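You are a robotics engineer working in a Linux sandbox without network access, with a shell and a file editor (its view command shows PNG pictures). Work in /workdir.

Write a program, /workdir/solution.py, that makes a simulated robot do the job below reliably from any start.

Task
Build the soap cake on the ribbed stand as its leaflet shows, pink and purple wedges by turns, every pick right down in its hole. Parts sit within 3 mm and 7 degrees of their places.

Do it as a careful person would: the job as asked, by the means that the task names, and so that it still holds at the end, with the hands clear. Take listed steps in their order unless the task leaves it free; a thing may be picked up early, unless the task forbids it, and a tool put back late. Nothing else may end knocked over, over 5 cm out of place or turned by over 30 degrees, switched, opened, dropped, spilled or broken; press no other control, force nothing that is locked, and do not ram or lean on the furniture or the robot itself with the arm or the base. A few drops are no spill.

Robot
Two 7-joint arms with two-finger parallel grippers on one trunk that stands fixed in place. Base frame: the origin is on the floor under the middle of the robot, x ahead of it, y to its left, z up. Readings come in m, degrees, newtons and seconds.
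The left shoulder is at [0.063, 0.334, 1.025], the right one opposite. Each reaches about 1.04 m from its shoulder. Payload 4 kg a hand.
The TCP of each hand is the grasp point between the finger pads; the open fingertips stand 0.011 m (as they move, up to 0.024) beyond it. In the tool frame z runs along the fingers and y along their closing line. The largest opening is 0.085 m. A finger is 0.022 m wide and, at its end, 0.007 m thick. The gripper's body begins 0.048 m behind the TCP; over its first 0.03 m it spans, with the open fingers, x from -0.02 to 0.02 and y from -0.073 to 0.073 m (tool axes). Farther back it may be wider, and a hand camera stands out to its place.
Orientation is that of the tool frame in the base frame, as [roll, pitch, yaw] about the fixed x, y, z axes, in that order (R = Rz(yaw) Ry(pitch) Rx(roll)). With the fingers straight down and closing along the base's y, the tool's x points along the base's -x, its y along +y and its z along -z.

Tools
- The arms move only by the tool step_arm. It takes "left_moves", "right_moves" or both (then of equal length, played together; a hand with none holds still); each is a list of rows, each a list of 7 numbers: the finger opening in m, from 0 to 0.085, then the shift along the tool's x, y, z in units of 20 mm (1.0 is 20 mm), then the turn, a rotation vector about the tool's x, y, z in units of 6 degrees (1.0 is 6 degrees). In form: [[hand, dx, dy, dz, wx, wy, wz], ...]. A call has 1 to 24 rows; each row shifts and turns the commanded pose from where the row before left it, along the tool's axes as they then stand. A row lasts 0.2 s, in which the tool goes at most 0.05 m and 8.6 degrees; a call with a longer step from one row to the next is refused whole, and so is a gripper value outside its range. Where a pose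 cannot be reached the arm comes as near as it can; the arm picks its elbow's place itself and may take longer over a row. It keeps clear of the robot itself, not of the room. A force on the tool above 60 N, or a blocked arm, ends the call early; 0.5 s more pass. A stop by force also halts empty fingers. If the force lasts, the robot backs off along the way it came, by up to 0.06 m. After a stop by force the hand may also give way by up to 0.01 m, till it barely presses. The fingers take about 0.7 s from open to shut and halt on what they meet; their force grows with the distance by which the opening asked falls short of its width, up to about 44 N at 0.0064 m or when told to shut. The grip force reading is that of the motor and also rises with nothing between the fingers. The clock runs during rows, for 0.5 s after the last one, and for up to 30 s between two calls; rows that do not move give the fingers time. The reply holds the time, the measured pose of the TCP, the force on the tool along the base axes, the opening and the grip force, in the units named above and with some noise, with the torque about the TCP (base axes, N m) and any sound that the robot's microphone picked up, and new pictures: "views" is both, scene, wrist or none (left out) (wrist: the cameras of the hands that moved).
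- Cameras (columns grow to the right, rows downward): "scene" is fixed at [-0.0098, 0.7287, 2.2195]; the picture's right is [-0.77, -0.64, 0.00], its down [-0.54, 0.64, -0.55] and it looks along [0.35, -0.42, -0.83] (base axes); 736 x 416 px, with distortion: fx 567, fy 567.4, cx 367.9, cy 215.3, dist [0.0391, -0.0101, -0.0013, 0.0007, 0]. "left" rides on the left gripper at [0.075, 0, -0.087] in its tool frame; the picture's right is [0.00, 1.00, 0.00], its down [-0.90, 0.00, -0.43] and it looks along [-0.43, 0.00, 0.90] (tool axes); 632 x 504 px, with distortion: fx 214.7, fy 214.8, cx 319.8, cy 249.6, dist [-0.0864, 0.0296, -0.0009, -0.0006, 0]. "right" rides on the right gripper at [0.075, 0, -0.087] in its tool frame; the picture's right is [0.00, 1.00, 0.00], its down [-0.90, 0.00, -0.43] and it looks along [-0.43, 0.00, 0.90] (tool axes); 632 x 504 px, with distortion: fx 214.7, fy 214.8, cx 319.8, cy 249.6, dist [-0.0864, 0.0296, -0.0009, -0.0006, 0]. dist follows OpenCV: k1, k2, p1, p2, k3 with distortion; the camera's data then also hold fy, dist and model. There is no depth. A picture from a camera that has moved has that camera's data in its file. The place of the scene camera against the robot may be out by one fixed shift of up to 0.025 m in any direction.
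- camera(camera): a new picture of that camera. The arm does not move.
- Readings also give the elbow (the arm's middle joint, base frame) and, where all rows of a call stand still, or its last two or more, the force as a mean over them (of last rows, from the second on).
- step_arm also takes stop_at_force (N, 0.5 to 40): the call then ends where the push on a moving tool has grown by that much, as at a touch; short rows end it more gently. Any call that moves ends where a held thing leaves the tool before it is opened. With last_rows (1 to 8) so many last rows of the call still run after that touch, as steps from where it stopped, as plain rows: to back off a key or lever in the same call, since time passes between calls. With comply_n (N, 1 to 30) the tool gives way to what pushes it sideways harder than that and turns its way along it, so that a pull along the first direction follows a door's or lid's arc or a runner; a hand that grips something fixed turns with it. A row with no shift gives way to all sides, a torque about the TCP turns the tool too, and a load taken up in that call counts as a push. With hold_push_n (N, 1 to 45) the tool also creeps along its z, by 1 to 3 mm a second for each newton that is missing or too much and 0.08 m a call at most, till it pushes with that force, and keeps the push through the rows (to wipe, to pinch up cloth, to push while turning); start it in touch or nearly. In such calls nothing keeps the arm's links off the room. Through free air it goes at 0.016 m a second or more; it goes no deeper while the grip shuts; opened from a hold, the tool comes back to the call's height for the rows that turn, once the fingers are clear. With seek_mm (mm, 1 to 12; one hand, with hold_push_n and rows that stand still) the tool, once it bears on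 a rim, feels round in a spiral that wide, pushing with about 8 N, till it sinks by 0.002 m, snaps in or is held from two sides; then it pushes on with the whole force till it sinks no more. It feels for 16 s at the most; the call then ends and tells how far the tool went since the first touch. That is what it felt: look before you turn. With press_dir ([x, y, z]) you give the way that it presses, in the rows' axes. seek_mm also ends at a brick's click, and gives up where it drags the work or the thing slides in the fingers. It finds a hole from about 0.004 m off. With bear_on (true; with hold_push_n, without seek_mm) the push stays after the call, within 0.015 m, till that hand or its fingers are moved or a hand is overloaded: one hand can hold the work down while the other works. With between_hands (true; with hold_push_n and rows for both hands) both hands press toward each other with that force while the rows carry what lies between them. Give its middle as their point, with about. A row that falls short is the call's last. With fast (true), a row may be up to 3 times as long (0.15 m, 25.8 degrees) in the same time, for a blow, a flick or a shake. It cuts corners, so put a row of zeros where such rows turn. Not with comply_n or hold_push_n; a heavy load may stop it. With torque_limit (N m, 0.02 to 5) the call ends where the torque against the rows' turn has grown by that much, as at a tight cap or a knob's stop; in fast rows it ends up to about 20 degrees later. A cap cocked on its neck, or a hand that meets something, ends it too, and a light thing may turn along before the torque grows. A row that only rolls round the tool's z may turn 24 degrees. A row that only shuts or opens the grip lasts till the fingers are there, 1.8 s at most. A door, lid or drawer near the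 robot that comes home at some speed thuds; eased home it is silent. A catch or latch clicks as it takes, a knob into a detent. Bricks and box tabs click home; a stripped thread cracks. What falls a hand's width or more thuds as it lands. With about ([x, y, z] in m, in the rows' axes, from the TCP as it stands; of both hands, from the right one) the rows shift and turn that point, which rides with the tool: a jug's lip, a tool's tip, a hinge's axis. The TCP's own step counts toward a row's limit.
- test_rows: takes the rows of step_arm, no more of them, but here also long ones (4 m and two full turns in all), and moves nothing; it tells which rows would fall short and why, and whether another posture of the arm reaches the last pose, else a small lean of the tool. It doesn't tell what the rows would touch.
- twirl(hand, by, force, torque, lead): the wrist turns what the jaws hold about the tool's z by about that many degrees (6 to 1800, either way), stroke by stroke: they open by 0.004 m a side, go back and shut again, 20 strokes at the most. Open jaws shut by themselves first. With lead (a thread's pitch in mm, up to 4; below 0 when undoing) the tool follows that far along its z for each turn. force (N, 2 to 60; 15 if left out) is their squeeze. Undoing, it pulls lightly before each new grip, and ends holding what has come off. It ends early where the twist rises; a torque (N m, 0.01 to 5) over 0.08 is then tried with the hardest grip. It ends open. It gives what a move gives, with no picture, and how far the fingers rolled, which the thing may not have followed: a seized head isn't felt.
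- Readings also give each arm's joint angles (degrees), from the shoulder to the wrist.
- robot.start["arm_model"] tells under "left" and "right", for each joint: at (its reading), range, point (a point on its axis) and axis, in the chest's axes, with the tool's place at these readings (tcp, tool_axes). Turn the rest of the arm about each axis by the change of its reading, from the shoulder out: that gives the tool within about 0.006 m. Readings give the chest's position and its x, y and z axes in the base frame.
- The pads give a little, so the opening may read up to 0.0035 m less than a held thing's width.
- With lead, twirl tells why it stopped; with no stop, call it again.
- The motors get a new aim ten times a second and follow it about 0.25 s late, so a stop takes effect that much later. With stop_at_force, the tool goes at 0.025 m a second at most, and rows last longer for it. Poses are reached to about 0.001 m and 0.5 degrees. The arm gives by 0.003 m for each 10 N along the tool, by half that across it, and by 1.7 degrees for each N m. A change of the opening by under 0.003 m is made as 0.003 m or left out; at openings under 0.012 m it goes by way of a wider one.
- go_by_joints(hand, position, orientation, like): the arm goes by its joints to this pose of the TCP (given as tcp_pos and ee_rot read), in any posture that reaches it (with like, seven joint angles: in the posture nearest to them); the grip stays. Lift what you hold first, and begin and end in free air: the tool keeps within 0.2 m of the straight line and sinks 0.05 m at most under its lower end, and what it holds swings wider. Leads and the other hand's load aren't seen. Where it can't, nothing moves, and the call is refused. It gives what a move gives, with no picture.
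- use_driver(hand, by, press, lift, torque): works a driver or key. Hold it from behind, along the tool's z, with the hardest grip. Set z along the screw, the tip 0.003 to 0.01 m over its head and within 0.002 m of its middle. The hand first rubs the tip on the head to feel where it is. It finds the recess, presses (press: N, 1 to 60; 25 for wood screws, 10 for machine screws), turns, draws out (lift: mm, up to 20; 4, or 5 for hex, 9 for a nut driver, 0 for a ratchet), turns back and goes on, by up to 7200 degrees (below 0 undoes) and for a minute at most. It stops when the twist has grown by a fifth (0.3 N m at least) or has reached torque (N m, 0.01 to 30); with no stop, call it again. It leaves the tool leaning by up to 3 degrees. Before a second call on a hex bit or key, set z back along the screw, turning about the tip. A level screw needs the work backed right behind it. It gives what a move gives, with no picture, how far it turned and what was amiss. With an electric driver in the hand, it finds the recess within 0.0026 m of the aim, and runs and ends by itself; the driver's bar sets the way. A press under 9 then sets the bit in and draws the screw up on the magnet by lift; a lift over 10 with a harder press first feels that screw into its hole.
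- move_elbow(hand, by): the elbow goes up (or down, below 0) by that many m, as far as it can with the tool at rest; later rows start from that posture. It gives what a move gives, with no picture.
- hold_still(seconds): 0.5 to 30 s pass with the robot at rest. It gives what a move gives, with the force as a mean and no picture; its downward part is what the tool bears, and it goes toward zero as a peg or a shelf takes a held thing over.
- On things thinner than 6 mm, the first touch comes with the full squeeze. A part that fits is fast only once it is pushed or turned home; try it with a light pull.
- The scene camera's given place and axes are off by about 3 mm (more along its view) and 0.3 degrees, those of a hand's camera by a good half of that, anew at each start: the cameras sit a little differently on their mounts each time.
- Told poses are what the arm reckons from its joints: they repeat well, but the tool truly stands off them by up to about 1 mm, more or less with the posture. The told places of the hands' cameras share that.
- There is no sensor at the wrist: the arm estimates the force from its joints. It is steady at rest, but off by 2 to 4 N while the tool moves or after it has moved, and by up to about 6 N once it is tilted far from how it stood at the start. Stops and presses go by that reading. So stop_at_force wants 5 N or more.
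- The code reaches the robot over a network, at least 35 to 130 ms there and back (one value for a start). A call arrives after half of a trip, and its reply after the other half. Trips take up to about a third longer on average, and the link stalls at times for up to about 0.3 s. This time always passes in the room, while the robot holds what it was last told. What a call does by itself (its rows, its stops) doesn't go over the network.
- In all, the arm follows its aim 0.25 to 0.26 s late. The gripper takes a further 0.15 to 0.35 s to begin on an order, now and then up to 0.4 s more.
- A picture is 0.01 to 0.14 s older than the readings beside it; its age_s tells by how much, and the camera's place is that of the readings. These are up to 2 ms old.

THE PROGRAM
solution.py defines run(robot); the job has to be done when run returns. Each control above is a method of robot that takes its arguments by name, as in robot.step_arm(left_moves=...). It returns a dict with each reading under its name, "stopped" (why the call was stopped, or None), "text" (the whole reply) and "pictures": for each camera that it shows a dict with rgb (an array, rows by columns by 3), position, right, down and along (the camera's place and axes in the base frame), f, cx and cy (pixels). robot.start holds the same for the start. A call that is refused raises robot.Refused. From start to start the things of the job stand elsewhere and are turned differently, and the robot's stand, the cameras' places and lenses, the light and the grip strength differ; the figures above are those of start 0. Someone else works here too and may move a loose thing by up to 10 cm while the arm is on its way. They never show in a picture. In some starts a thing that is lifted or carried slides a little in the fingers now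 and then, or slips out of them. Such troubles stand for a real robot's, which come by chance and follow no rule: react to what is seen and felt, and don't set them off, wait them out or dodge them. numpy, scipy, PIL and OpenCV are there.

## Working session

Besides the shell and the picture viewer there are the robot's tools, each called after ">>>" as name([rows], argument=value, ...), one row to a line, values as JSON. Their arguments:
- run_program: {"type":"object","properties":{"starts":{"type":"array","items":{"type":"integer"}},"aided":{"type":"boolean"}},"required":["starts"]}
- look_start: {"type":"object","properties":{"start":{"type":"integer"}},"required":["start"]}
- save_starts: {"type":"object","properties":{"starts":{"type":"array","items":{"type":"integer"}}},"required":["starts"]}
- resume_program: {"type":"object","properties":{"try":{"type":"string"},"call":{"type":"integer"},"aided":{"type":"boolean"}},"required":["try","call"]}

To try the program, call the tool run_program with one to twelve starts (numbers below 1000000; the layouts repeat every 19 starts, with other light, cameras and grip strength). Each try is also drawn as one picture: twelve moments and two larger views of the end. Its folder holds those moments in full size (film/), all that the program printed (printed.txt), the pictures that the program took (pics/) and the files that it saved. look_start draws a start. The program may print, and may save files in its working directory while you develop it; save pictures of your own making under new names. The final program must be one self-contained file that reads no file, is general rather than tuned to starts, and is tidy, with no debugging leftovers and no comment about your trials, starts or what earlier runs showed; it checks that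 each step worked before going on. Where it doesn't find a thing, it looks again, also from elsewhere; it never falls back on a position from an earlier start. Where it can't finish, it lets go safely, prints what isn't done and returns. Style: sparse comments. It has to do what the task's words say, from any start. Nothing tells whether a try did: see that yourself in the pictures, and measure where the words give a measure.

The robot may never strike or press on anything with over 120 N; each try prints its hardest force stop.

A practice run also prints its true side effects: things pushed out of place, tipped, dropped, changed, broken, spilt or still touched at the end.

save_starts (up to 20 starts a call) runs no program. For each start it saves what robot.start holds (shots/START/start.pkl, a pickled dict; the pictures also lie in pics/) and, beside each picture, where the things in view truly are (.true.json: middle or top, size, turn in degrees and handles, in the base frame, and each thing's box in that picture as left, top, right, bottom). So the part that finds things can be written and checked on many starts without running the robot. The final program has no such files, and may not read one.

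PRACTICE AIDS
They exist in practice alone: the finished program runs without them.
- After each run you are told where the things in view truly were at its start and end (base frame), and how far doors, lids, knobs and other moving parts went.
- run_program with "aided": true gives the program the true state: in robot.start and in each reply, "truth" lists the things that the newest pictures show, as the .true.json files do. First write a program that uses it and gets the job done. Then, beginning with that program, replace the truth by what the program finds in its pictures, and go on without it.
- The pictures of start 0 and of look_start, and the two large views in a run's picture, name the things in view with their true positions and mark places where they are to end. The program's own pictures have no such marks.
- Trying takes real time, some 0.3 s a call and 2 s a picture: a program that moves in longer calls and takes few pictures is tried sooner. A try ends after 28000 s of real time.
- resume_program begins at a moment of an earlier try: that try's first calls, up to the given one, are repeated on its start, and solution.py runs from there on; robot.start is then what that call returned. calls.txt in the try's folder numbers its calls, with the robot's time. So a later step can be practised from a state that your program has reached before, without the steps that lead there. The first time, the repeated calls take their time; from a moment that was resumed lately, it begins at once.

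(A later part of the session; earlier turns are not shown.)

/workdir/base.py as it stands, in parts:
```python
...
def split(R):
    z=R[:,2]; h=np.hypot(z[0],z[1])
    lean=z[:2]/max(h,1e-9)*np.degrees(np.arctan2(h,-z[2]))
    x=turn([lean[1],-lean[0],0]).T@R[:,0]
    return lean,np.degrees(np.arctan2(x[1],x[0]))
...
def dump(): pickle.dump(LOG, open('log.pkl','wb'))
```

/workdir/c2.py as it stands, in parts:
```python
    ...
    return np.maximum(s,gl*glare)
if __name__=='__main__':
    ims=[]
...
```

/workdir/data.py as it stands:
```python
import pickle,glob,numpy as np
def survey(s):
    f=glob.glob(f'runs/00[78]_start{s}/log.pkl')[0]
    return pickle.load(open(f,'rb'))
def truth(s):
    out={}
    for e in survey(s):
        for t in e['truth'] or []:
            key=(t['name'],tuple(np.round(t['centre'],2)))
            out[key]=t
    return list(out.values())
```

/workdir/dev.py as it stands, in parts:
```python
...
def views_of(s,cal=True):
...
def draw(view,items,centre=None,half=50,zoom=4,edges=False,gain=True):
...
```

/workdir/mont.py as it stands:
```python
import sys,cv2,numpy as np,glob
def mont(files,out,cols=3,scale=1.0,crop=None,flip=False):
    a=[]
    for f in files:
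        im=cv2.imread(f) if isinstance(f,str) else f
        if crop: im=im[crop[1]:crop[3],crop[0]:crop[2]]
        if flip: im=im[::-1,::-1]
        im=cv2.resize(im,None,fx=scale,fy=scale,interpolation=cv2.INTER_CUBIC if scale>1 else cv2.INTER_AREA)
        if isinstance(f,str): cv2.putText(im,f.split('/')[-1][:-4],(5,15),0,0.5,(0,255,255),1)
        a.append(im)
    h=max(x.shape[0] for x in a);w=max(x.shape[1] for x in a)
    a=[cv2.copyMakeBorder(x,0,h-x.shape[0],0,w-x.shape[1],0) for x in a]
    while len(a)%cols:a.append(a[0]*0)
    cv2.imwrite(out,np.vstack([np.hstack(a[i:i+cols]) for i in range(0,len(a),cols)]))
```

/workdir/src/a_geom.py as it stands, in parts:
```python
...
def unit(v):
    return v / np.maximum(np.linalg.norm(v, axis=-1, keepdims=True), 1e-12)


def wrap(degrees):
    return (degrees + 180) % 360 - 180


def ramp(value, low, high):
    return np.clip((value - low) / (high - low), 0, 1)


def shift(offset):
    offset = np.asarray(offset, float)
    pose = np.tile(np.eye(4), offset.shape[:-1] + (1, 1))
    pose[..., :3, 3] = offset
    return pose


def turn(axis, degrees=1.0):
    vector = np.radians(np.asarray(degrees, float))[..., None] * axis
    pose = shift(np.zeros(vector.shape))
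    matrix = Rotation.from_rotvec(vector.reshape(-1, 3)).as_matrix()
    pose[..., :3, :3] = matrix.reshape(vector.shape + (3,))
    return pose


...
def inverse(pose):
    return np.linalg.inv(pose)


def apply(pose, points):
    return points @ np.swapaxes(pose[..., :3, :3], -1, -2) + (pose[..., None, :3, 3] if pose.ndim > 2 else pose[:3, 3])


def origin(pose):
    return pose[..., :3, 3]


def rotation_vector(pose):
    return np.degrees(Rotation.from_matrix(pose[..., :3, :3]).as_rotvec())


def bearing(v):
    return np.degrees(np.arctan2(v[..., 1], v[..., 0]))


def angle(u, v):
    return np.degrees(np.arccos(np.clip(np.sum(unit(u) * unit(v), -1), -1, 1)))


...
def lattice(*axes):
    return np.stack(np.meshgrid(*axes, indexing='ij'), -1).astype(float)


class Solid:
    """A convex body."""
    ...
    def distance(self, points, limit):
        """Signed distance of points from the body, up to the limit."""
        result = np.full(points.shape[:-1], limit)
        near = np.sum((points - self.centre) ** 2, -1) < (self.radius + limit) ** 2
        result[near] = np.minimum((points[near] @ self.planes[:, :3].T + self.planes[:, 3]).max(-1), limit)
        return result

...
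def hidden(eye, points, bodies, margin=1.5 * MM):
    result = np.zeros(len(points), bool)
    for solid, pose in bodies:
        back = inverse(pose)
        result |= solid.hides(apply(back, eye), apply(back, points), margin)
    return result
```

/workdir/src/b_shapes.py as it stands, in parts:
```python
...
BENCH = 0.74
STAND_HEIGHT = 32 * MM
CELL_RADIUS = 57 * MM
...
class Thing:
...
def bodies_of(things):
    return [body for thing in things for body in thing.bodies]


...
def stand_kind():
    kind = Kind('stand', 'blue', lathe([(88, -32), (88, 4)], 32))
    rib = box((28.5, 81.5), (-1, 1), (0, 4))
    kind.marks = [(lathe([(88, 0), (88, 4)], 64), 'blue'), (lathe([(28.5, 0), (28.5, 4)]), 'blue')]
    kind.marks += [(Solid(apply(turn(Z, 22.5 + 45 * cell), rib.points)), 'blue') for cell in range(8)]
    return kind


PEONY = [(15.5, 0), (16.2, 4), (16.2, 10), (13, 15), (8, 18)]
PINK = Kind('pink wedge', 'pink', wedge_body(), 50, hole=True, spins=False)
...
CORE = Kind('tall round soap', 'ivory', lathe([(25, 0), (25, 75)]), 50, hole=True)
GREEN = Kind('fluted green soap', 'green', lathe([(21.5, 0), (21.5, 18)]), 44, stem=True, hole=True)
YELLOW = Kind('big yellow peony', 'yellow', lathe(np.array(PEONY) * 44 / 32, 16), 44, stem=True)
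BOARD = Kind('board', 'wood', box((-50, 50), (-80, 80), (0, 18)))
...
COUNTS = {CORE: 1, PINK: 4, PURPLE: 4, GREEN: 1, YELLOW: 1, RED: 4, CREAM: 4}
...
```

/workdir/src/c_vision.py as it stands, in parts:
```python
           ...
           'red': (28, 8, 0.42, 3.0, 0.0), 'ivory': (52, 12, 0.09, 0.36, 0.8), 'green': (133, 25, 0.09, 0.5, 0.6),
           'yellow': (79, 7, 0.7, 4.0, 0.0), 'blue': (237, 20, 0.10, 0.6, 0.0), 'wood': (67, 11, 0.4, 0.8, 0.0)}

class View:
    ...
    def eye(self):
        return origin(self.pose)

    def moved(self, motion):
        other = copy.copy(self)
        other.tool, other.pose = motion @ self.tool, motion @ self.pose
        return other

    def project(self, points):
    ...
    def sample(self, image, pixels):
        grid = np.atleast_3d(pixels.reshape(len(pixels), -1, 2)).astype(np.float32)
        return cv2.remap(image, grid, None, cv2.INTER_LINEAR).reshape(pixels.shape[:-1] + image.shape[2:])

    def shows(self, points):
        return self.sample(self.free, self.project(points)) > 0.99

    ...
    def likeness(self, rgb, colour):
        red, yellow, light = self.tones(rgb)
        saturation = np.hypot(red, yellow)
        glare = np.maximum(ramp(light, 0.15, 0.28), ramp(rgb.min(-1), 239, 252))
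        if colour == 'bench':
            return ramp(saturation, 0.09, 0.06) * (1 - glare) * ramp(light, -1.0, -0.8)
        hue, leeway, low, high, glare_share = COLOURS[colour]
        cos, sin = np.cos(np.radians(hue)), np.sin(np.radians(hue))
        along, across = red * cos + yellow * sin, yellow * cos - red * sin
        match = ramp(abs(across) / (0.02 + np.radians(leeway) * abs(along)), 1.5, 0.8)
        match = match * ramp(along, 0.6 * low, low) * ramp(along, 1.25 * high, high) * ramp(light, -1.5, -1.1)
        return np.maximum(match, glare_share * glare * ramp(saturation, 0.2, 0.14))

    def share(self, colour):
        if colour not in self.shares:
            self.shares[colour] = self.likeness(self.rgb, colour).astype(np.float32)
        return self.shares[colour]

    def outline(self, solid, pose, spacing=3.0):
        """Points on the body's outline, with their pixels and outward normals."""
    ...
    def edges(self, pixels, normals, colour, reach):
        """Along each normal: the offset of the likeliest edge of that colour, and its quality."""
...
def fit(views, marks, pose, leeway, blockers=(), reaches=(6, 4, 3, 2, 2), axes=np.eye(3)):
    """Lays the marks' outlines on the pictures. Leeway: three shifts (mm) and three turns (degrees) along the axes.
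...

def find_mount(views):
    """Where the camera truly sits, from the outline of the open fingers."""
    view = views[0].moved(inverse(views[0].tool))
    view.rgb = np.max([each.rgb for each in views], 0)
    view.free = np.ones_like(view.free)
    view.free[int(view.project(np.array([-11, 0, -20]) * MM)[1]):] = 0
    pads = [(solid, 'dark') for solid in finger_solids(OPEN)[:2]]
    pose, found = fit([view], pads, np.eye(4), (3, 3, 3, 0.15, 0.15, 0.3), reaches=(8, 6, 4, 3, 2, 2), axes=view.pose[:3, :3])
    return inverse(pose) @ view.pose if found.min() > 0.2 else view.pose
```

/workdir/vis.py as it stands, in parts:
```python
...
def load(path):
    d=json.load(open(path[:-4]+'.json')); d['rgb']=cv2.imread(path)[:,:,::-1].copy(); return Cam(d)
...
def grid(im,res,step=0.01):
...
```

View /workdir/v/a.png

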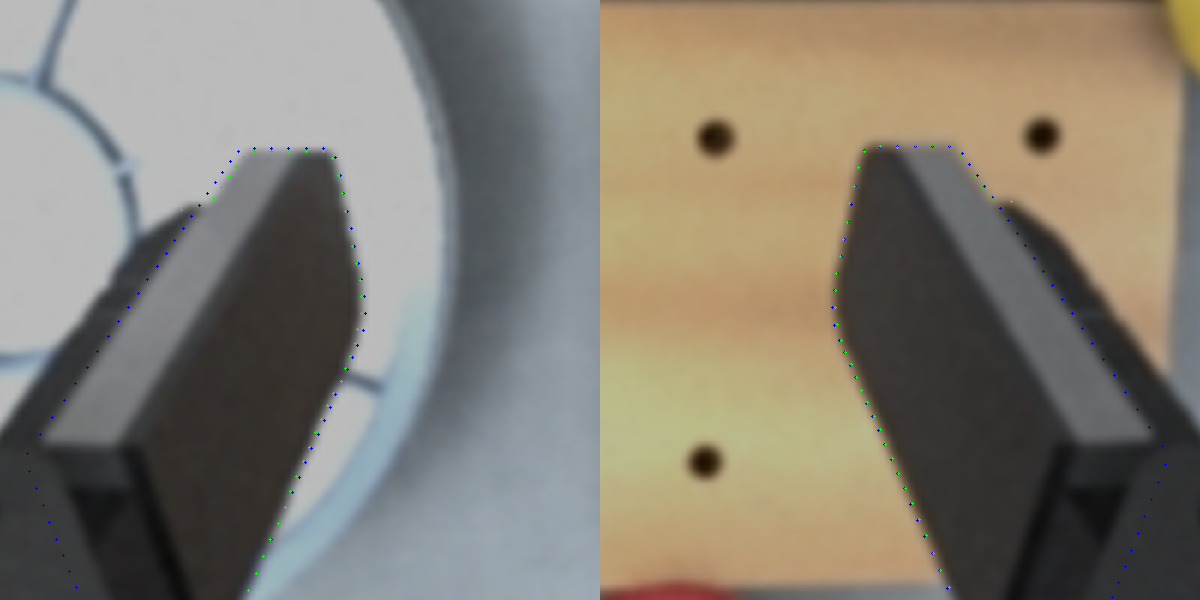

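```bash
cd /workdir && python - <<'E'
s=open('src/c_vision.py').read()
s=s[:s.index('def find_mount')]+'''def find_mount(views):
    """Where the camera truly sits, from the outline of the open fingers."""
    views = [view.moved(inverse(view.tool)) for view in views]
    for view in views:
        view.free = np.ones(view.rgb.shape[:2], np.float32)
    corner = [(7.5 + 3 * np.cos(a), 8 + 3 * np.sin(a)) for a in np.linspace(0, np.pi / 2, 5)] + [(10.5, -26.5)]
    pads = [(Solid([np.array([front * x, side * y, z]) * MM for x, z in corner for front in (-1, 1) for y in (42.5, 50)]), 'dark')
            for side in (-1, 1)]
    backs = [box((-20, 20), (48, 80), (-60, 2)), box((-20, 20), (-80, -48), (-60, 2)), box((-20, 15), (-80, 80), (-30, -24))]
    mount = views[0].pose
    pose, found = fit(views, pads, np.eye(4), (3, 3, 3, 0.2, 0.2, 0.5), [(back, np.eye(4)) for back in backs],
                      (10, 8, 6, 4, 3, 2, 2), mount[:3, :3])
    return inverse(pose) @ mount if found.min() > 0.25 else mount
'''
open('src/c_vision.py','w').write(s)
E
cat > src/d_find.py <<'E'


# ---------------------------------------------------------------- finding things

def steepest(views, point, count):
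    views = [view for view in views if view.shows(point[None])[0] and angle(view.eye - point, Z) < 58]
    return sorted(views, key=lambda view: angle(view.eye - point, Z))[:count]


def around(things, point, reach=0.09):
    return bodies_of([thing for thing in things if np.linalg.norm(thing.middle - point) < reach + thing.kind.body.radius])


def lowest(kind, pose):
    return min(apply(pose, solid.points)[:, 2].min() for solid in kind.solids)


def filling(views, kind, pose, blockers):
    """How much of the body shows its own colour."""
    corners = kind.body.points[::max(1, len(kind.body.points) // 20)] - kind.body.centre
    points = apply(pose, kind.body.centre + np.r_[0.8 * corners, 0.45 * corners])
    shares = [view.sample(view.share(kind.colour), view.project(points))[view.shows(points) & ~hidden(view.eye, points, blockers)]
              for view in views]
    shares = np.concatenate(shares)
    return shares.sum() / max(len(shares), 10)


def match(views, kind, pose, leeway, blockers, **options):
    pose, found = fit(views, kind.marks, pose, leeway, blockers, **options)
    score = found[0] * ramp(filling(views, kind, pose, blockers), 0.15, 0.55)
    if kind.hole and pose[2, 2] > 0.5:
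        score *= 0.8 + 0.4 * found[1]
    return Thing(kind, pose, score)


def resting_turns(kind):
    """The ways a loose thing can lie, each with the number of headings worth trying."""
    if not kind.spins:
        return [(np.eye(4), 12), (turn(X, 180), 12), (turn(X, 112.5), 12), (turn(X, -112.5), 12), (turn(Y, 90), 12), (turn(Y, -90), 12)]
    turns = [(np.eye(4), 1), (turn(Y, 180), 1), (turn(Y, 90), 8)]
    if kind.stem:
        turns.append((turn(Y, np.degrees(np.arctan2(STEM_LENGTH, kind.width / 2 - 2 * MM))), 8))
    if kind.stem and not kind.hole:
        turns += [(turn(Y, 160), 4), (turn(Y, 125), 6)]
    return turns


def identify(views, kind, centre, blockers):
    """The best way to explain a patch of colour as a thing of this kind."""
    views = steepest(views, centre, 5)
    if len(views) < 2:
        return None
    best = None
    for rest, count in resting_turns(kind):
        tries = []
        for heading in np.arange(count) * 360 / count:
            pose = turn(Z, heading) @ rest
            pose = shift(centre - apply(pose, kind.body.centre)) @ pose
            tries.append(match(views, kind, pose, (8, 8, 8, 0.3, 0.3, 12), blockers, reaches=(8, 6, 4, 3)))
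        thing = max(tries, key=lambda each: each.score)
        sway = 0.1 if abs(rest[2, 2]) > 0.99 or not kind.stem else 1.5
        thing = match(views, kind, thing.pose, (5, 5, 5, sway, sway, 10), blockers, reaches=(4, 3, 2, 2))
        above = lowest(kind, thing.pose) - BENCH
        thing.score *= ramp(above, -7 * MM, -2 * MM) * (1 if above < 3 * MM or rest[2, 2] > 0.99 else 0.85)
        if best is None or thing.score > best.score:
            best = thing
            centre = best.middle if best.score > 0.3 else centre
        if best.score < 0.08 or best.score > (0.8 if kind.stem else 0.7):
            break
    return best


class Survey:
    """Pictures of the bench from above, with a vote on the colour of each place."""

    STEP = 4 * MM

    def __init__(self, views):
        self.views = views
        self.grid = lattice(np.arange(0.44, 1.0, self.STEP), np.arange(-0.64, 0.64, self.STEP), BENCH + np.arange(0, 0.11, 0.0125))
        self.pixels = [view.project(self.grid).astype(np.float32) for view in views]
        self.weights = [(view.sample(view.free, pixels) * ramp(unit(view.eye - self.grid)[..., 2], 0.5, 1) ** 2).astype(np.float32)
                        for view, pixels in zip(views, self.pixels)]

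    def vote(self, colour):
        total = sum(view.sample(view.share(colour), pixels) * weight for view, pixels, weight in zip(self.views, self.pixels, self.weights))
        return total / np.maximum(sum(self.weights), 0.7)

    def spots(self, kind):
        """Places where a patch of the kind's colour and size stands out, the best first."""
        vote, size = self.vote(kind.colour) ** 2, kind.width / self.STEP
        merit = ndimage.gaussian_filter(vote, (size / 4, size / 4, 0.4), mode='nearest') - 0.8 * ndimage.gaussian_filter(vote, (size * 0.7, size * 0.7, 0))
        merit[..., 0] = 0
        peaks = (merit == ndimage.maximum_filter(merit, (int(size * 0.8), int(size * 0.8), 9))) & (merit > 0.05)
        return self.grid[peaks][np.argsort(-merit[peaks])]

    def find(self, kind, count, known):
        found = []
        for centre in self.spots(kind)[:count + 10]:
            others = known + [thing for thing in found if thing.score > 0.6]
            if any(solid.distance(apply(inverse(pose), centre[None]), 1.0)[0] < 4 * MM for solid, pose in around(others, centre)):
                continue
            thing = identify(self.views, kind, centre, around(others, centre))
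            if thing and thing.score > 0.3 and all(np.linalg.norm(thing.middle - other.middle) > 0.02 for other in others):
                found = [other for other in found if np.linalg.norm(thing.middle - other.middle) > 0.02] + [thing]
            if sum(thing.score > 0.6 for thing in found) >= count:
                break
        return sorted(found, key=lambda thing: -thing.score)[:count]

    def stand(self, blockers=()):
        level = np.argmin(abs(self.grid[0, 0, :, 2] - BENCH - STAND_HEIGHT))
        cells = np.arange(-24, 25) * self.STEP
        ring = (abs(np.linalg.norm(lattice(cells, cells), axis=-1) - 85 * MM) < 4 * MM).astype(np.float32)
        merit = cv2.filter2D(self.vote('blue')[..., level], -1, ring / ring.sum(), borderType=cv2.BORDER_CONSTANT)
        centre = self.grid[..., level, :].reshape(-1, 3)[merit.argmax()] * (1, 1, 0) + (BENCH + STAND_HEIGHT) * Z
        views = steepest(self.views, centre, 4)
        pose, _ = fit(views, STAND.marks[:2], shift(centre), (8, 8, 5, 0.01, 0.01, 0.01), blockers, (8, 6, 4, 3))
        tries = [fit(views, STAND.marks, pose @ turn(Z, heading), (2, 2, 2, 0.01, 0.01, 5), blockers, (5, 3, 2, 2))
                 for heading in np.arange(-18, 19, 9)]
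        pose, found = max(tries, key=lambda each: each[1].mean())
        return Thing(STAND, pose, found.mean())

    def boards(self, known):
        level = np.argmin(abs(self.grid[0, 0, :, 2] - BENCH - BOARD.height))
        patches, count = ndimage.label(ndimage.binary_opening(self.vote('wood')[..., level] > 0.45, iterations=2))
        found = []
        for label in range(1, count + 1):
            points = self.grid[..., level, :2][patches == label].astype(np.float32)
            (x, y), sides, heading = cv2.minAreaRect(points)
            if 0.07 < min(sides) < 0.14 and 0.12 < max(sides) < 0.21:
                pose = shift([x, y, BENCH]) @ turn(Z, heading + 90 * (sides[0] > sides[1]))
                found.append(match(steepest(self.views, origin(pose), 4), BOARD, pose, (10, 10, 1, 0.01, 0.01, 5),
                                   around(known, origin(pose), 0.15), reaches=(12, 8, 6, 4, 3, 2)))
        return [board for board in found if board.score > 0.25]
E
cat > t3.py <<'E'
from dev import *
from multiprocessing import Pool
def one(s):
    cv2.setNumThreads(1)
    t=time.time();V=views_of(s);S=Survey(V);st=S.stand();known=[st];T=truth(s);txt=f'{s} stand {origin(st.pose)} {rotation_vector(st.pose)[2]:.1f} q{st.score:.2f}'
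    err=[]
    for k,n in COUNTS.items():
        F=S.find(k,n,known);known+=F;txt+=f' |{k.colour[:3]}'
        for f in F:
            tl=angle(f.pose[:3,2],Z);txt+=f' {f.score:.2f}'+(f'/{tl:.0f}' if tl>2 else '')
            C=[t_ for t_ in T if t_['name'].split()[0]==k.name.split()[0] ]
            if C:
                c=apply(f.pose,np.array([0,0,0.003]) if k.stem else np.array([-0.002*0,0,k.height/2]))
                b=min(C,key=lambda t_:np.linalg.norm(c-t_['centre']));e=(c-b['centre'])/MM
                dy=0 if k.spins else wrap(bearing(f.pose[:3,0])-b['yaw'])
                if np.linalg.norm(e)>3.5 or abs(tl-b['tilt'])>6 or abs(dy)>3: txt+=f'(!{e.round(0)} t{b["tilt"]} dy{dy:.0f})'
                else: err.append((k.colour,b['tilt'],*e,dy,*(f.pose[:3,:3].T@e)))
        if len(F)<n: txt+=' MISSING'
    B=S.boards(known);known+=B
    txt+=f' |B {[round(float(b.score),2) for b in B]} {time.time()-t:.0f}s'
    return txt,[(k.kind.name,k.pose,k.score) for k in known],err
if __name__=='__main__':
    ss=[int(a) for a in sys.argv[1:]] or range(19)
    with Pool(2) as p: R=p.map(one,ss,1)
    for r in R: print(r[0])
    if len(sys.argv)==1: pickle.dump([r[1] for r in R],open('v/found.pkl','wb'))
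    E=[e for r in R for e in r[2]]
    for c in('pink','purple','cream','red'):
        for lean in (0,1):
            a=np.array([e[2:] for e in E if e[0]==c and (e[1]>5)==lean])
            if len(a): print(c,lean,len(a),a.mean(0).round(2),a.std(0).round(2))
E
export OMP_NUM_THREADS=1 OPENBLAS_NUM_THREADS=1; time python t3.py
```

```text
0 stand [0.6909 0.0655 0.7704] 0.0 q0.59 |ivo 1.03 |pin 0.98 0.47(![ 3. -0. 15.] t0 dy-3) 0.32/90(![ 7. -2.  5.] t0 dy102) MISSING |pur 1.05 0.44(![-1.  0. 19.] t0 dy-0) 0.36/113(![ 2.  0. 13.] t0 dy3) 0.33/90(![ 2. -1.  8.] t0 dy15) |gre 0.90 |yel 0.54/159 |red 0.88 0.87 0.84/41 0.79/40 |cre 0.71 0.71/125(![-2.  1.  5.] t0 dy0) 0.69/40(![0. 1. 0.] t0 dy0) 0.67 |B [] 23s
1 stand [ 0.6893 -0.0342  0.771 ] 0.1 q0.60 |ivo 0.77/180 |pin 0.72/180(![-2. -1.  0.] t0 dy-0) 0.48/180(![-2. -1. 20.] t0 dy-0) 0.41/113(![ 3.  3. 14.] t0 dy-2) 0.31/180(![ 2. -2. 31.] t0 dy0) |pur 0.97 0.48/112(![-2.  8. 13.] t0 dy1) 0.33(![ 3.  1. 18.] t0 dy4) 0.31/112(![ 1.  1. 17.] t0 dy4) |gre 0.82 |yel MISSING |red 0.89 0.86 0.82/41 0.82 |cre 0.73/160 0.72 0.67/40(![-1. -1.  0.] t0 dy0) 0.65 |B [0.4, 0.3] 23s
2 stand [ 0.7402 -0.0849  0.7684] 0.2 q0.60 |ivo 0.77 |pin 0.75/180(![ 3.  0. -1.] t0 dy1) 0.44(![-2.  2. 14.] t0 dy-0) 0.42(![ 2. -0. 15.] t0 dy-4) 0.38/112(![-1.  1. 11.] t0 dy-1) |pur 0.98 0.95 0.37/112(![-1.  1. 12.] t0 dy5) 0.34/90(![-1.  3. 11.] t0 dy179) |gre 0.80 |yel 0.51/31 |red 0.78 0.74 0.72/160(![0. 1. 5.] t0 dy0) MISSING |cre 0.74/160(![1. 0. 1.] t180 dy0) 0.63/160(![3. 0. 4.] t0 dy0) 0.61 0.58/40(![2. 0. 0.] t0 dy0) |B [0.44] 20s
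3 stand [0.6904 0.0153 0.7697] 0.1 q0.58 |ivo MISSING |pin 0.86 0.85 0.79 0.32/180(![-2. -4. 25.] t0 dy1) |pur 0.83/180(![ 0.  2. -0.] t0 dy-0) 0.62/180(![ 2.  0. -0.] t0 dy0) 0.38/112(![-1. -2. 14.] t0 dy1) 0.34/113(![ 3. -0. 13.] t0 dy-9) |gre 0.99 |yel 0.46/160 |red 0.90 0.88/40 0.87 0.82 |cre 0.79/41 0.78/160(![-1.  1.  5.] t0 dy0) 0.72 0.69 |B [0.36, 0.31] 25s
4 stand [ 0.7401 -0.0843  0.7692] -0.1 q0.52 |ivo 1.00 |pin 0.73/180(![-1.  1.  0.] t0 dy-0) 0.42/180(![ 3.  0. 17.] t0 dy0) 0.41/113(![-1.  0. 11.] t0 dy2) 0.36/112(![ 2.  2. 15.] t0 dy0) |pur 1.02 0.73/180(![ 1. -1. -1.] t0 dy-0) 0.40/180(![-1.  1. 17.] t0 dy-0) 0.37/90(![-1. -0. 14.] t0 dy-177) |gre 0.88 |yel MISSING |red 0.86 0.83 0.80 0.79 |cre 0.76/160(![1. 0. 5.] t0 dy0) 0.74/160(![2. 1. 5.] t0 dy0) 0.69/40 0.68 |B [0.41] 21s
5 stand [0.6901 0.016  0.7701] 0.0 q0.63 |ivo MISSING |pin 0.98 0.85 0.44/113(![ 3. -4. 13.] t0 dy179) 0.42(![ 2.  2. 12.] t0 dy1) |pur 0.40/180(![-2.  1. 19.] t0 dy-1) 0.37/113(![ 2.  1. 14.] t0 dy-4) 0.32/180(![-2.  0. 19.] t0 dy-0) MISSING |gre 0.80 |yel 0.49/31 |red 0.92 0.87 0.87 0.84 |cre 0.73 0.68 0.66 0.65/125(![-2. -1.  5.] t0 dy0) |B [0.46, 0.32] 22s
6 stand [0.6904 0.0154 0.7706] 0.1 q0.61 |ivo MISSING |pin 0.84/180(![-0.  2. -2.] t0 dy-0) 0.61/180(![4. 0. 2.] t0 dy-1) 0.38/113(![ 1. -0. 16.] t0 dy1) MISSING |pur 0.43/180(![-0.  1. 19.] t0 dy-0) 0.41/113(![ 4. -1. 12.] t0 dy-4) 0.36/113(![ 1.  0. 18.] t0 dy1) 0.33/113(![ 4.  5. 16.] t0 dy0) |gre 0.53 |yel 0.40/31 |red 0.89 0.75 0.72 0.72 |cre 0.81 0.78/40(![-2.  0.  0.] t0 dy0) 0.77/160(![ 1. -0.  5.] t0 dy0) 0.63 |B [0.51] 28s
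7 stand [0.6904 0.016  0.7691] 0.1 q0.74 |ivo 0.87/180(![ 0.  0. -1.] t0 dy0) |pin 1.12 0.79/180(![ 2. -0. -1.] t0 dy0) 0.44/113(![-1.  0. 12.] t0 dy-2) 0.37/180(![ 2.  3. 11.] t0 dy1) |pur 0.71/180(![ 2.  0. -1.] t0 dy0) 0.42/113(![ 2. -1. 12.] t0 dy-4) 0.41(![-1.  1. 19.] t0 dy-1) 0.34/90(![ 2. -2. 12.] t0 dy-161) |gre 0.97 |yel 0.53/160 |red 0.90 0.90 0.88/40 0.80/40 |cre 0.80/40 0.74/160(![1. 0. 5.] t0 dy0) 0.69 0.41/90(![-216. -633.   81.] t0 dy0) |B [0.28] 21s
8 stand [ 0.6901 -0.0338  0.7709] 0.1 q0.65 |ivo MISSING |pin 0.75/180(![3. 1. 1.] t0 dy1) 0.43(![-2. -0. 18.] t0 dy-0) 0.42/113(![ 2. -2. 12.] t0 dy-1) 0.40/180(![-2.  1. 20.] t0 dy0) |pur 1.06 0.43/112(![-1. -2. 13.] t0 dy2) 0.38(![ 3.  1. 19.] t0 dy5) 0.35(![ 3.  1. 19.] t0 dy-1) |gre 0.77 |yel 0.59/160 |red 0.86 0.84 0.83 0.81 |cre 0.79/125(![-2.  0.  5.] t0 dy0) 0.75 0.67 0.65 |B [0.27, 0.48] 21s
9 stand [ 0.6894 -0.0353  0.7701] 0.0 q0.63 |ivo MISSING |pin 0.91 0.84 0.84 MISSING |pur 0.97 0.41/113(![-2. -2. 14.] t0 dy-1) 0.35/180(![ 1. -0. 19.] t0 dy-3) 0.34/180(![ 1.  0. 20.] t0 dy-0) |gre 0.80/34 |yel MISSING |red 0.91 0.86/41 0.82 0.76 |cre 0.80 0.74 0.67 0.62 |B [0.59] 22s
10 stand [0.6903 0.0653 0.7695] -0.0 q0.47 |ivo MISSING |pin 0.93 0.88 0.88 0.81 |pur 0.45(![-1.  0. 19.] t0 dy-0) 0.37/112(![-2.  2. 12.] t0 dy10) MISSING |gre 0.97 |yel 0.46/31 |red 0.90 0.89 0.81 0.76 |cre 0.74 0.74/125(![-3.  0.  5.] t0 dy0) 0.70 0.70 |B [0.49, 0.29] 15s
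11 stand [0.69   0.1158 0.7699] 0.1 q0.67 |ivo 1.00 |pin 0.78/180(![2. 1. 0.] t0 dy0) 0.64/180(![1. 4. 2.] t0 dy0) 0.49/112(![-3.  8. 10.] t0 dy2) 0.48(![-2.  1. 19.] t0 dy-0) |pur 0.40/112(![-1.  3. 12.] t0 dy4) 0.39/180(![ 1. -1. 21.] t0 dy1) 0.34(![ 2. -1. 19.] t0 dy1) MISSING |gre 1.00 |yel 0.47/31 |red 0.89 0.89 0.88 0.86 |cre 0.79 0.75 0.73/41 0.69 |B [0.55, 0.3] 25s
12 stand [ 0.6903 -0.0842  0.7705] 0.1 q0.50 |ivo 0.74/180 |pin 0.41/112(![ 0. -3. 15.] t0 dy3) 0.40/112(![ 3.  4. 16.] t0 dy-5) 0.40/112(![-1. -4. 14.] t0 dy1) 0.37/180(![3. 0. 4.] t0 dy-1) |pur 0.77/180(![ 2.  1. -1.] t0 dy-0) 0.40/113(![ 2. -0. 13.] t0 dy9) 0.37(![-2. -4. 12.] t0 dy-0) 0.33/112(![-2.  1. 12.] t0 dy-89) |gre 0.95 |yel 0.61/160 |red 0.90 0.89 0.80 0.79 |cre 0.78/40 0.76 0.75 0.65 |B [0.28] 24s
13 stand [0.6899 0.0159 0.7692] 0.2 q0.60 |ivo 1.02 |pin 1.00 0.80/180(![-3. -0.  0.] t0 dy0) 0.47/112(![-1.  2. 16.] t0 dy-2) 0.45/180(![ 2.  0. 18.] t0 dy-0) |pur 0.73/180(![-1.  2. -0.] t0 dy0) 0.41/112(![-1.  2. 13.] t0 dy3) 0.38/113(![ 2.  5. 14.] t0 dy2) 0.32/113(![ 3. -2. 13.] t0 dy14) |gre 0.95/35 |yel 0.58/159 |red 0.90 0.87 0.85/41 0.84/41 |cre 0.79/40 0.76/41 0.76 0.73 |B [0.29] 24s
14 stand [0.6895 0.1168 0.7676] 0.1 q0.57 |ivo 0.35/90(![ 216. -622.   50.] t0 dy0) |pin 0.89 0.84 0.31/113(![ 318. -261.   14.] t0 dy90) MISSING |pur 0.40/112(![ 2.  2. 13.] t0 dy5) 0.38/180(![ 2.  3. 17.] t0 dy1) 0.37/90(![ 2. -0. 12.] t0 dy-158) 0.35/112(![-0.  1. 14.] t0 dy-7) |gre 0.78 |yel MISSING |red 0.82 0.81 0.75/160(![1. 2. 4.] t0 dy0) 0.75 |cre 0.80/40(![ 1.  2. -2.] t0 dy0) 0.71/90(![-2.  3.  3.] t0 dy0) 0.70/41 0.63 |B [0.31] 25s
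15 stand [0.6904 0.0158 0.769 ] 0.1 q0.70 |ivo MISSING |pin 0.93/180(![-2.  1. -0.] t0 dy-0) 0.75/180(![ 0.  3. -0.] t0 dy0) 0.44/112(![ 2.  7. 13.] t0 dy-1) 0.44/112(![ 2.  9. 13.] t0 dy-3) |pur 0.76/180(![ 2.  0. -1.] t0 dy-0) 0.73/180(![ 0. -1. -0.] t0 dy-0) 0.39/180(![-0. -1. 18.] t0 dy2) 0.36/180(![-2.  1. 17.] t0 dy-1) |gre 0.92 |yel 0.51/31 |red 0.90 0.88 0.85 0.79/40 |cre 0.74 0.73 0.72 0.68 |B [0.59] 25s
16 stand [0.6903 0.0649 0.7683] -0.0 q0.63 |ivo 0.33/90 |pin 1.00 0.77/180(![ 2. -0. -1.] t0 dy0) 0.46/180(![ 2.  0. 17.] t0 dy-1) 0.44/112(![-1.  1. 10.] t0 dy3) |pur 0.45/180(![-2. -1. 18.] t0 dy0) 0.35(![ 2. -4. 14.] t0 dy1) 0.34/90(![ 1. -2. 12.] t0 dy164) MISSING |gre 0.89 |yel MISSING |red 0.83/40 0.78 0.77 0.76/41 |cre 0.80/41 0.77 0.76 0.67 |B [0.5] 27s
17 stand [0.7394 0.1145 0.7695] -0.1 q0.63 |ivo 0.87 |pin 0.52/180(![1. 6. 1.] t0 dy-132) 0.46/112(![-2. -3. 14.] t0 dy-2) 0.39/113(![ 1.  3. 12.] t0 dy6) 0.38/180(![ 2. -5. 23.] t0 dy-4) |pur 0.38/113(![ 2.  7. 13.] t0 dy9) 0.35/180(![-3.  0. 18.] t0 dy1) 0.33/113(![ 2.  1. 11.] t0 dy5) 0.32/180(![-1.  1. 17.] t0 dy-0) |gre 0.94/34 |yel 0.56/159 |red 0.86/41 0.81 0.79 0.78 |cre 0.76 0.75 0.70/40 0.31/90(![-8. 58.  4.] t41 dy0) |B [0.26, 0.4] 22s
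18 stand [0.6907 0.0658 0.7703] 0.0 q0.48 |ivo 0.33/90 |pin 0.94 0.87 0.86 0.75/180(![3. 1. 1.] t0 dy-0) |pur 0.71 0.62(![3. 1. 0.] t0 dy-0) MISSING |gre 0.86 |yel MISSING |red 0.91 0.87 0.86/41 0.84 |cre 0.83 0.79 0.73 0.68 |B [0.44, 0.51] 15s
pink 0 21 [-0.06  0.29 -0.08  0.1   2.01 -0.1  -0.08] [2.05 0.65 0.57 0.36 0.53 0.61 0.57]
purple 0 8 [ 0.68  0.93 -0.3   0.09  2.14 -0.35 -0.3 ] [1.83 0.91 0.62 0.26 0.48 0.76 0.62]
cream 0 46 [ 0.16  0.3  -0.55  0.    0.17  0.3  -0.55] [0.63 0.76 0.76 0.   0.63 0.75 0.76]
cream 1 11 [ 0.02  0.44 -1.    0.    0.3   0.09 -1.39] [0.84 0.89 0.92 0.   0.41 1.07 0.46]
red 0 59 [ 0.39  0.58 -0.19  0.    0.4   0.57 -0.19] [0.68 0.78 0.7  0.   0.68 0.78 0.7 ]
red 1 14 [ 0.09  0.07 -0.5   0.    0.32 -0.23 -0.38] [0.46 0.96 0.54 0.   0.8  0.6  0.61]
real	3m38.070s
user	6m55.637s
sys	0m8.562s
```

```bash
cd /workdir && sed -i 's/STAND_HEIGHT = 32/STAND_HEIGHT = 30/; s/(88, -32)/(88, -30)/' src/b_shapes.py && cat > t4.py <<'E'
from dev import *
F=pickle.load(open('v/found.pkl','rb'))
K={k.name:k for k in COUNTS}
ims=[];H={}
for s in range(19):
    V=views_of(s)
    for name,pose,sc in F[s]:
        k=K.get(name)
        if k is None or not k.stem: continue
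        c=apply(pose,k.body.centre)
        if k is YELLOW:
            vs=sorted([v for v in V if v.shows(c[None])[0]],key=lambda v:abs(angle(v.eye-c,Z)-50))
            if len(ims)<12: ims.append(draw(vs[0],[],c,40,4))
        elif pose[2,2]<0.99: continue
        vs=steepest(V,c,6)
        best=max((match(vs,k,shift([c[0],c[1],z]),(5,5,0.05,0.01,0.01,1),[],reaches=(8,6,4,3)) for z in(0.752,0.758)),key=lambda t:t.score)
        if k is YELLOW: print(s,origin(best.pose),round(best.score,2),end=';')
        for v in vs:
            P,uv,n=v.outline(k.body,best.pose,2);d,q=v.edges(uv,n,k.colour,5)
            g=np.sum((v.project(P+1e-4*np.eye(3)[:,None])-uv)*n,-1).T/1e-4
            N=unit(g);h=np.sum(N*(P-origin(best.pose)),1)+d/np.linalg.norm(g,axis=1)
            ok=(q>0.5)&v.shows(P)
            H.setdefault((k.colour),[]).append(np.c_[angle(N,Z),h/MM,d/np.linalg.norm(g,axis=1)/MM][ok])
print()
for k,a in H.items():
    a=np.concatenate(a);print(k)
    for col in(1,2): print('  ',[round(float(np.median(a[abs(a[:,0]-f)<5,col])),1) for f in range(35,150,10)])
    print('  ',[round(float(np.subtract(*np.percentile(a[abs(a[:,0]-f)<5,2],[84,16]))/2),1) for f in range(35,150,10)])
mont(ims,'v/a.png',6)
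E
export OMP_NUM_THREADS=1; python t4.py
```

```text
0 [ 0.8436 -0.02    0.752 ] 0.48;2 [ 0.7533 -0.2509  0.758 ] 0.41;3 [ 0.698 -0.124  0.758] 0.4;5 [ 0.7049 -0.137   0.752 ] 0.41;6 [ 0.7039 -0.1229  0.752 ] 0.38;7 [ 0.8241 -0.0943  0.752 ] 0.51;8 [ 0.8261 -0.0583  0.752 ] 0.52;10 [ 0.7017 -0.0783  0.758 ] 0.42;11 [ 0.6329 -0.0219  0.758 ] 0.48;12 [ 0.7951 -0.253   0.752 ] 0.56;13 [ 0.7723 -0.1349  0.752 ] 0.49;15 [ 0.7168 -0.1353  0.758 ] 0.45;17 [ 0.8734 -0.048   0.752 ] 0.52;
green
   [26.8, 27.2, 27.1, 26.4, 24.8, 21.9, 21.1, 20.3, 19.0, 17.2, 15.1, 12.5]
   [-0.6, -0.7, -0.8, -0.6, -0.5, -0.2, -0.4, -0.4, -0.3, -0.4, -0.4, -0.5]
   [0.6, 0.8, 0.6, 0.5, 0.6, 0.7, 0.7, 0.6, 0.6, 0.7, 0.6, 0.2]
yellow
   [nan, 25.5, 23.9, 23.7, 22.8, 21.7, 21.0, 20.2, 18.4, 16.9, 15.3, 12.9]
   [nan, -1.5, -2.5, -2.2, -2.2, -1.2, -0.5, -0.4, -0.6, -0.5, -0.0, -0.1]
numpy/_core/fromnumeric.py:3860: RuntimeWarning: Mean of empty slice.
  return _methods._mean(a, axis=axis, dtype=dtype,
numpy/_core/_methods.py:144: RuntimeWarning: invalid value encountered in scalar divide
  ret = ret.dtype.type(ret / rcount)
Traceback (most recent call last):
  File "/workdir/t4.py", line 28, in <module>
    print('  ',[round(float(np.subtract(*np.percentile(a[abs(a[:,0]-f)<5,2],[84,16]))/2),1) for f in range(35,150,10)])
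                                         ~~~~~~~~~~~~~^^^^^^^^^^^^^^^^^^^^^^^^^^^^^^
IndexError: index -1 is out of bounds for axis 0 with size 0
```

View /workdir/v/a.png

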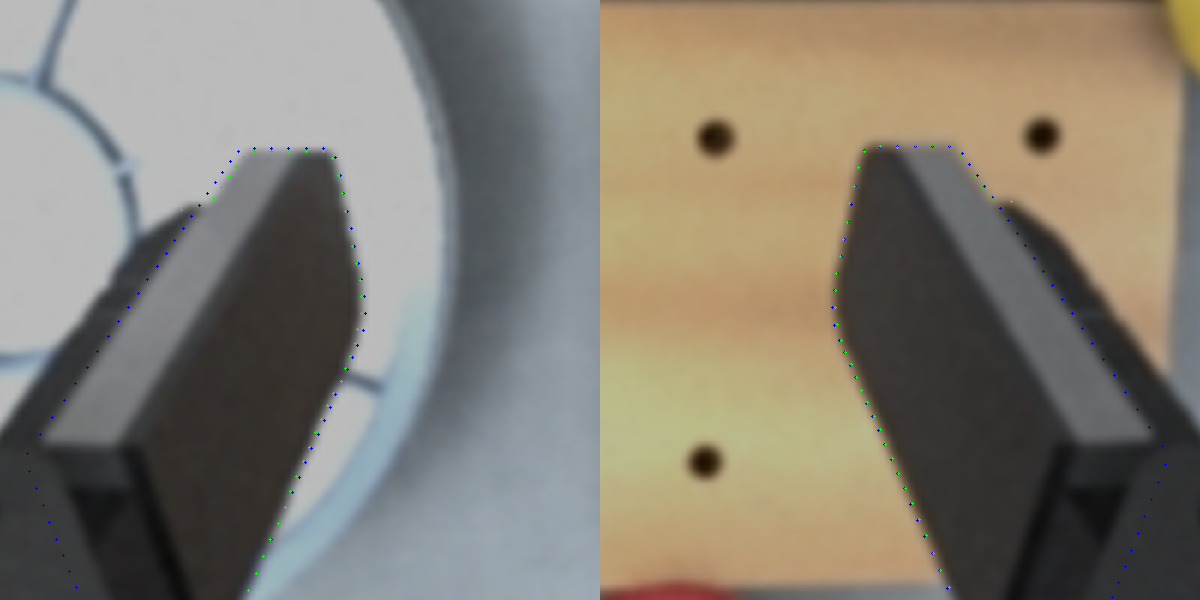

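```bash
cd /workdir && python - <<'E'
s=open('t4.py').read()
s=s.replace("range(35,150,10)","range(45,150,10)").replace("        if k is YELLOW: print(s,origin(best.pose),round(best.score,2),end=';')\n","")
open('t4.py','w').write(s)
E
export OMP_NUM_THREADS=1; python t4.py
```

```text
green
   [27.2, 27.1, 26.4, 24.8, 21.9, 21.1, 20.3, 19.0, 17.2, 15.1, 12.5]
   [-0.7, -0.8, -0.6, -0.5, -0.2, -0.4, -0.4, -0.3, -0.4, -0.4, -0.5]
   [0.8, 0.6, 0.5, 0.6, 0.7, 0.7, 0.6, 0.6, 0.7, 0.6, 0.2]
yellow
   [25.5, 23.9, 23.7, 22.8, 21.7, 21.0, 20.2, 18.4, 16.9, 15.3, 12.9]
   [-1.5, -2.5, -2.2, -2.2, -1.2, -0.5, -0.4, -0.6, -0.5, -0.0, -0.1]
   [1.4, 1.8, 2.0, 1.4, 1.3, 1.0, 1.1, 1.2, 0.5, 0.6, 0.2]
red
   [19.4, 19.0, 18.5, 17.6, 16.2, 15.5, 14.7, 13.7, 12.5, 11.0, 9.6]
   [-0.3, -0.2, -0.3, -0.5, -0.5, -0.3, -0.3, -0.2, -0.1, -0.0, 0.0]
   [0.8, 0.9, 0.8, 0.7, 0.7, 0.6, 0.5, 0.5, 0.5, 0.5, 0.7]
cream
   [19.1, 18.7, 18.2, 17.3, 16.1, 15.2, 14.3, 13.6, 12.7, 11.0, 9.0]
   [-0.7, -0.4, -0.6, -0.8, -0.6, -0.5, -0.7, -0.3, -0.0, -0.0, -0.5]
   [1.3, 1.3, 0.9, 0.8, 0.7, 0.7, 1.0, 1.1, 0.6, 0.8, 1.8]
```

View /workdir/v/a.png

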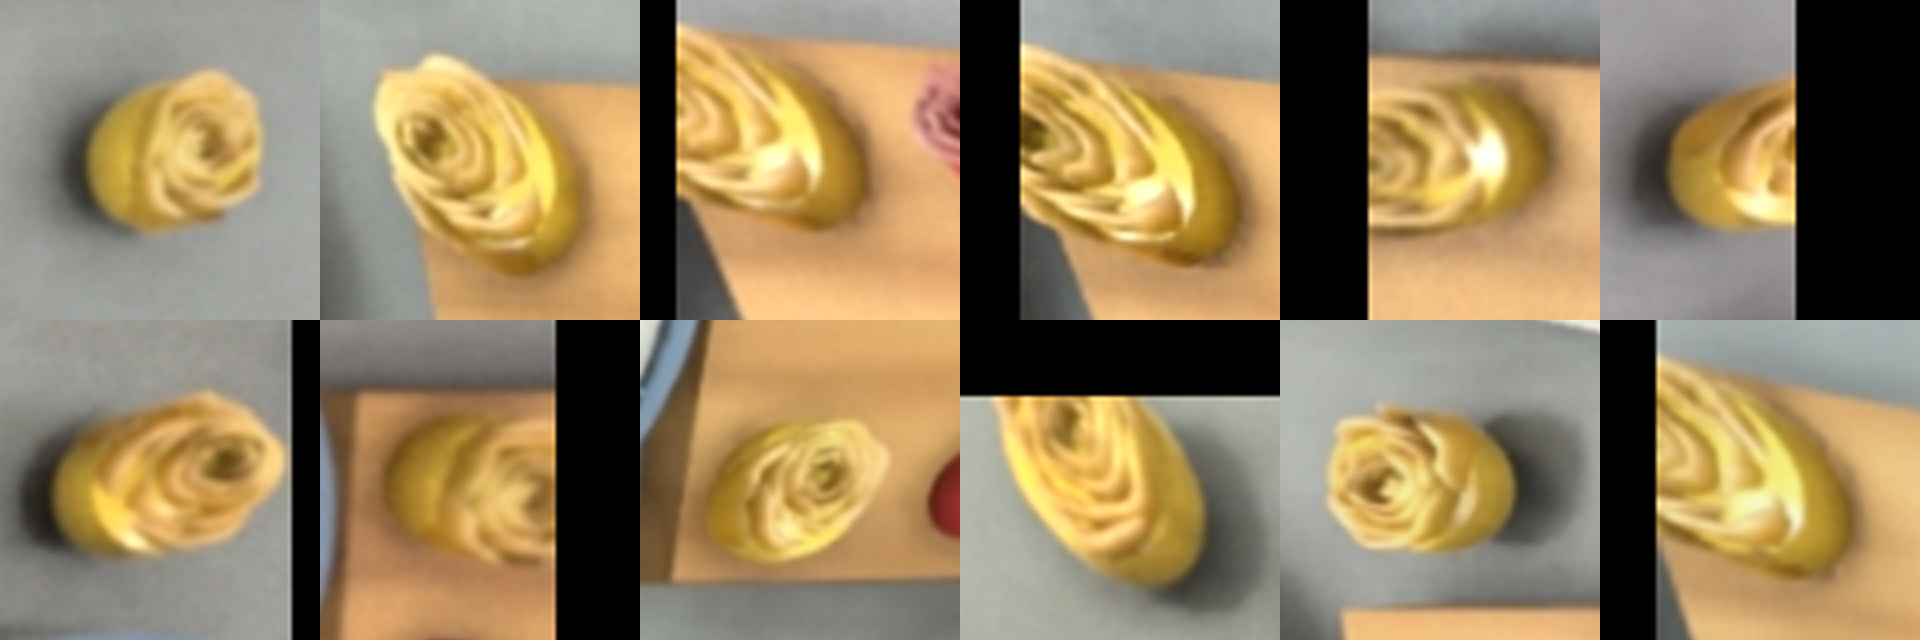

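```bash
cd /workdir && python - <<'E'
s=open('src/b_shapes.py').read()
s=s.replace("PEONY = [(15.5, 0), (16.2, 4), (16.2, 10), (13, 15), (8, 18)]","PEONY = [(15.3, 0), (15.7, 4), (15.5, 9), (14, 13), (11.5, 16), (7, 18)]").replace("(21.5, 0), (21.5, 18)","(21.1, 0), (21.1, 18)")
open('src/b_shapes.py','w').write(s)
s=open('src/c_vision.py').read()
s=s.replace("'yellow': (79, 7, 0.7, 4.0, 0.0)","'yellow': (78, 7, 0.42, 4.0, 0.0)").replace("'wood': (67, 11, 0.4, 0.8, 0.0)}","'wood': (66, 11, 0.36, 0.8, 0.0),\n           'tan': (60, 14, 0.33, 1.0, 0.0)}")
s=s.replace("""        cos, sin = np.cos(np.radians(hue))""","""        if colour == 'yellow':  # overexposed wood turns pale yellow
            low = low + 0.35 * ramp(rgb[..., 0], 235, 254)
        cos, sin = np.cos(np.radians(hue))""")
open('src/c_vision.py','w').write(s)
s=open('t4.py').read()
s=s.replace("mont(ims,'v/a.png',6)","").replace("        if k is None or not k.stem: continue","""        if name=='board':
            for v in steepest(V,origin(pose),4):
                P,uv,n=v.outline(BOARD.body,pose,2);d,q=v.edges(uv,n,'wood',10)
                g=np.sum((v.project(P+1e-4*np.eye(3)[:,None])-uv)*n,-1).T/1e-4;N=abs(unit(g)@pose[:3,:3])
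                ok=(q>0.5)&v.shows(P);B.append(np.c_[N[:,0]>N[:,1],P[:,2]>0.75,d/np.linalg.norm(g,axis=1)/MM][ok])
        if k is not YELLOW: continue""").replace("ims=[];","ims=[];B=[];")
s+='''
B=np.concatenate(B)
for a in(0,1):
  for b in(0,1):
    d=B[(B[:,0]==a)&(B[:,1]==b),2]
    if len(d): print('x' if a else 'y','top' if b else 'bot',np.percentile(d,[10,25,50,75,90]).round(1),d.mean().round(1))
'''
open('t4.py','w').write(s)
E
export OMP_NUM_THREADS=1; python t4.py
```

```text
yellow
   [24.5, 24.3, 23.5, 22.6, 21.8, 21.2, 20.1, 18.4, 16.5, 15.0, 12.8]
   [-2.0, -1.6, -1.3, -1.1, -0.2, 0.2, -0.0, -0.4, -0.5, -0.2, -0.1]
   [1.5, 1.6, 1.8, 1.3, 1.0, 0.7, 0.9, 0.8, 1.0, 0.8, 0.2]
y bot [-2.2 -0.6  0.1  3.6  8.5] 1.1
y top [-0.7  0.   0.9  4.4  9.9] 2.3
x bot [-0.8 -0.5 -0.2  0.3  1.2] 0.2
x top [-0.4 -0.   0.3  1.9  7.2] 1.6
```

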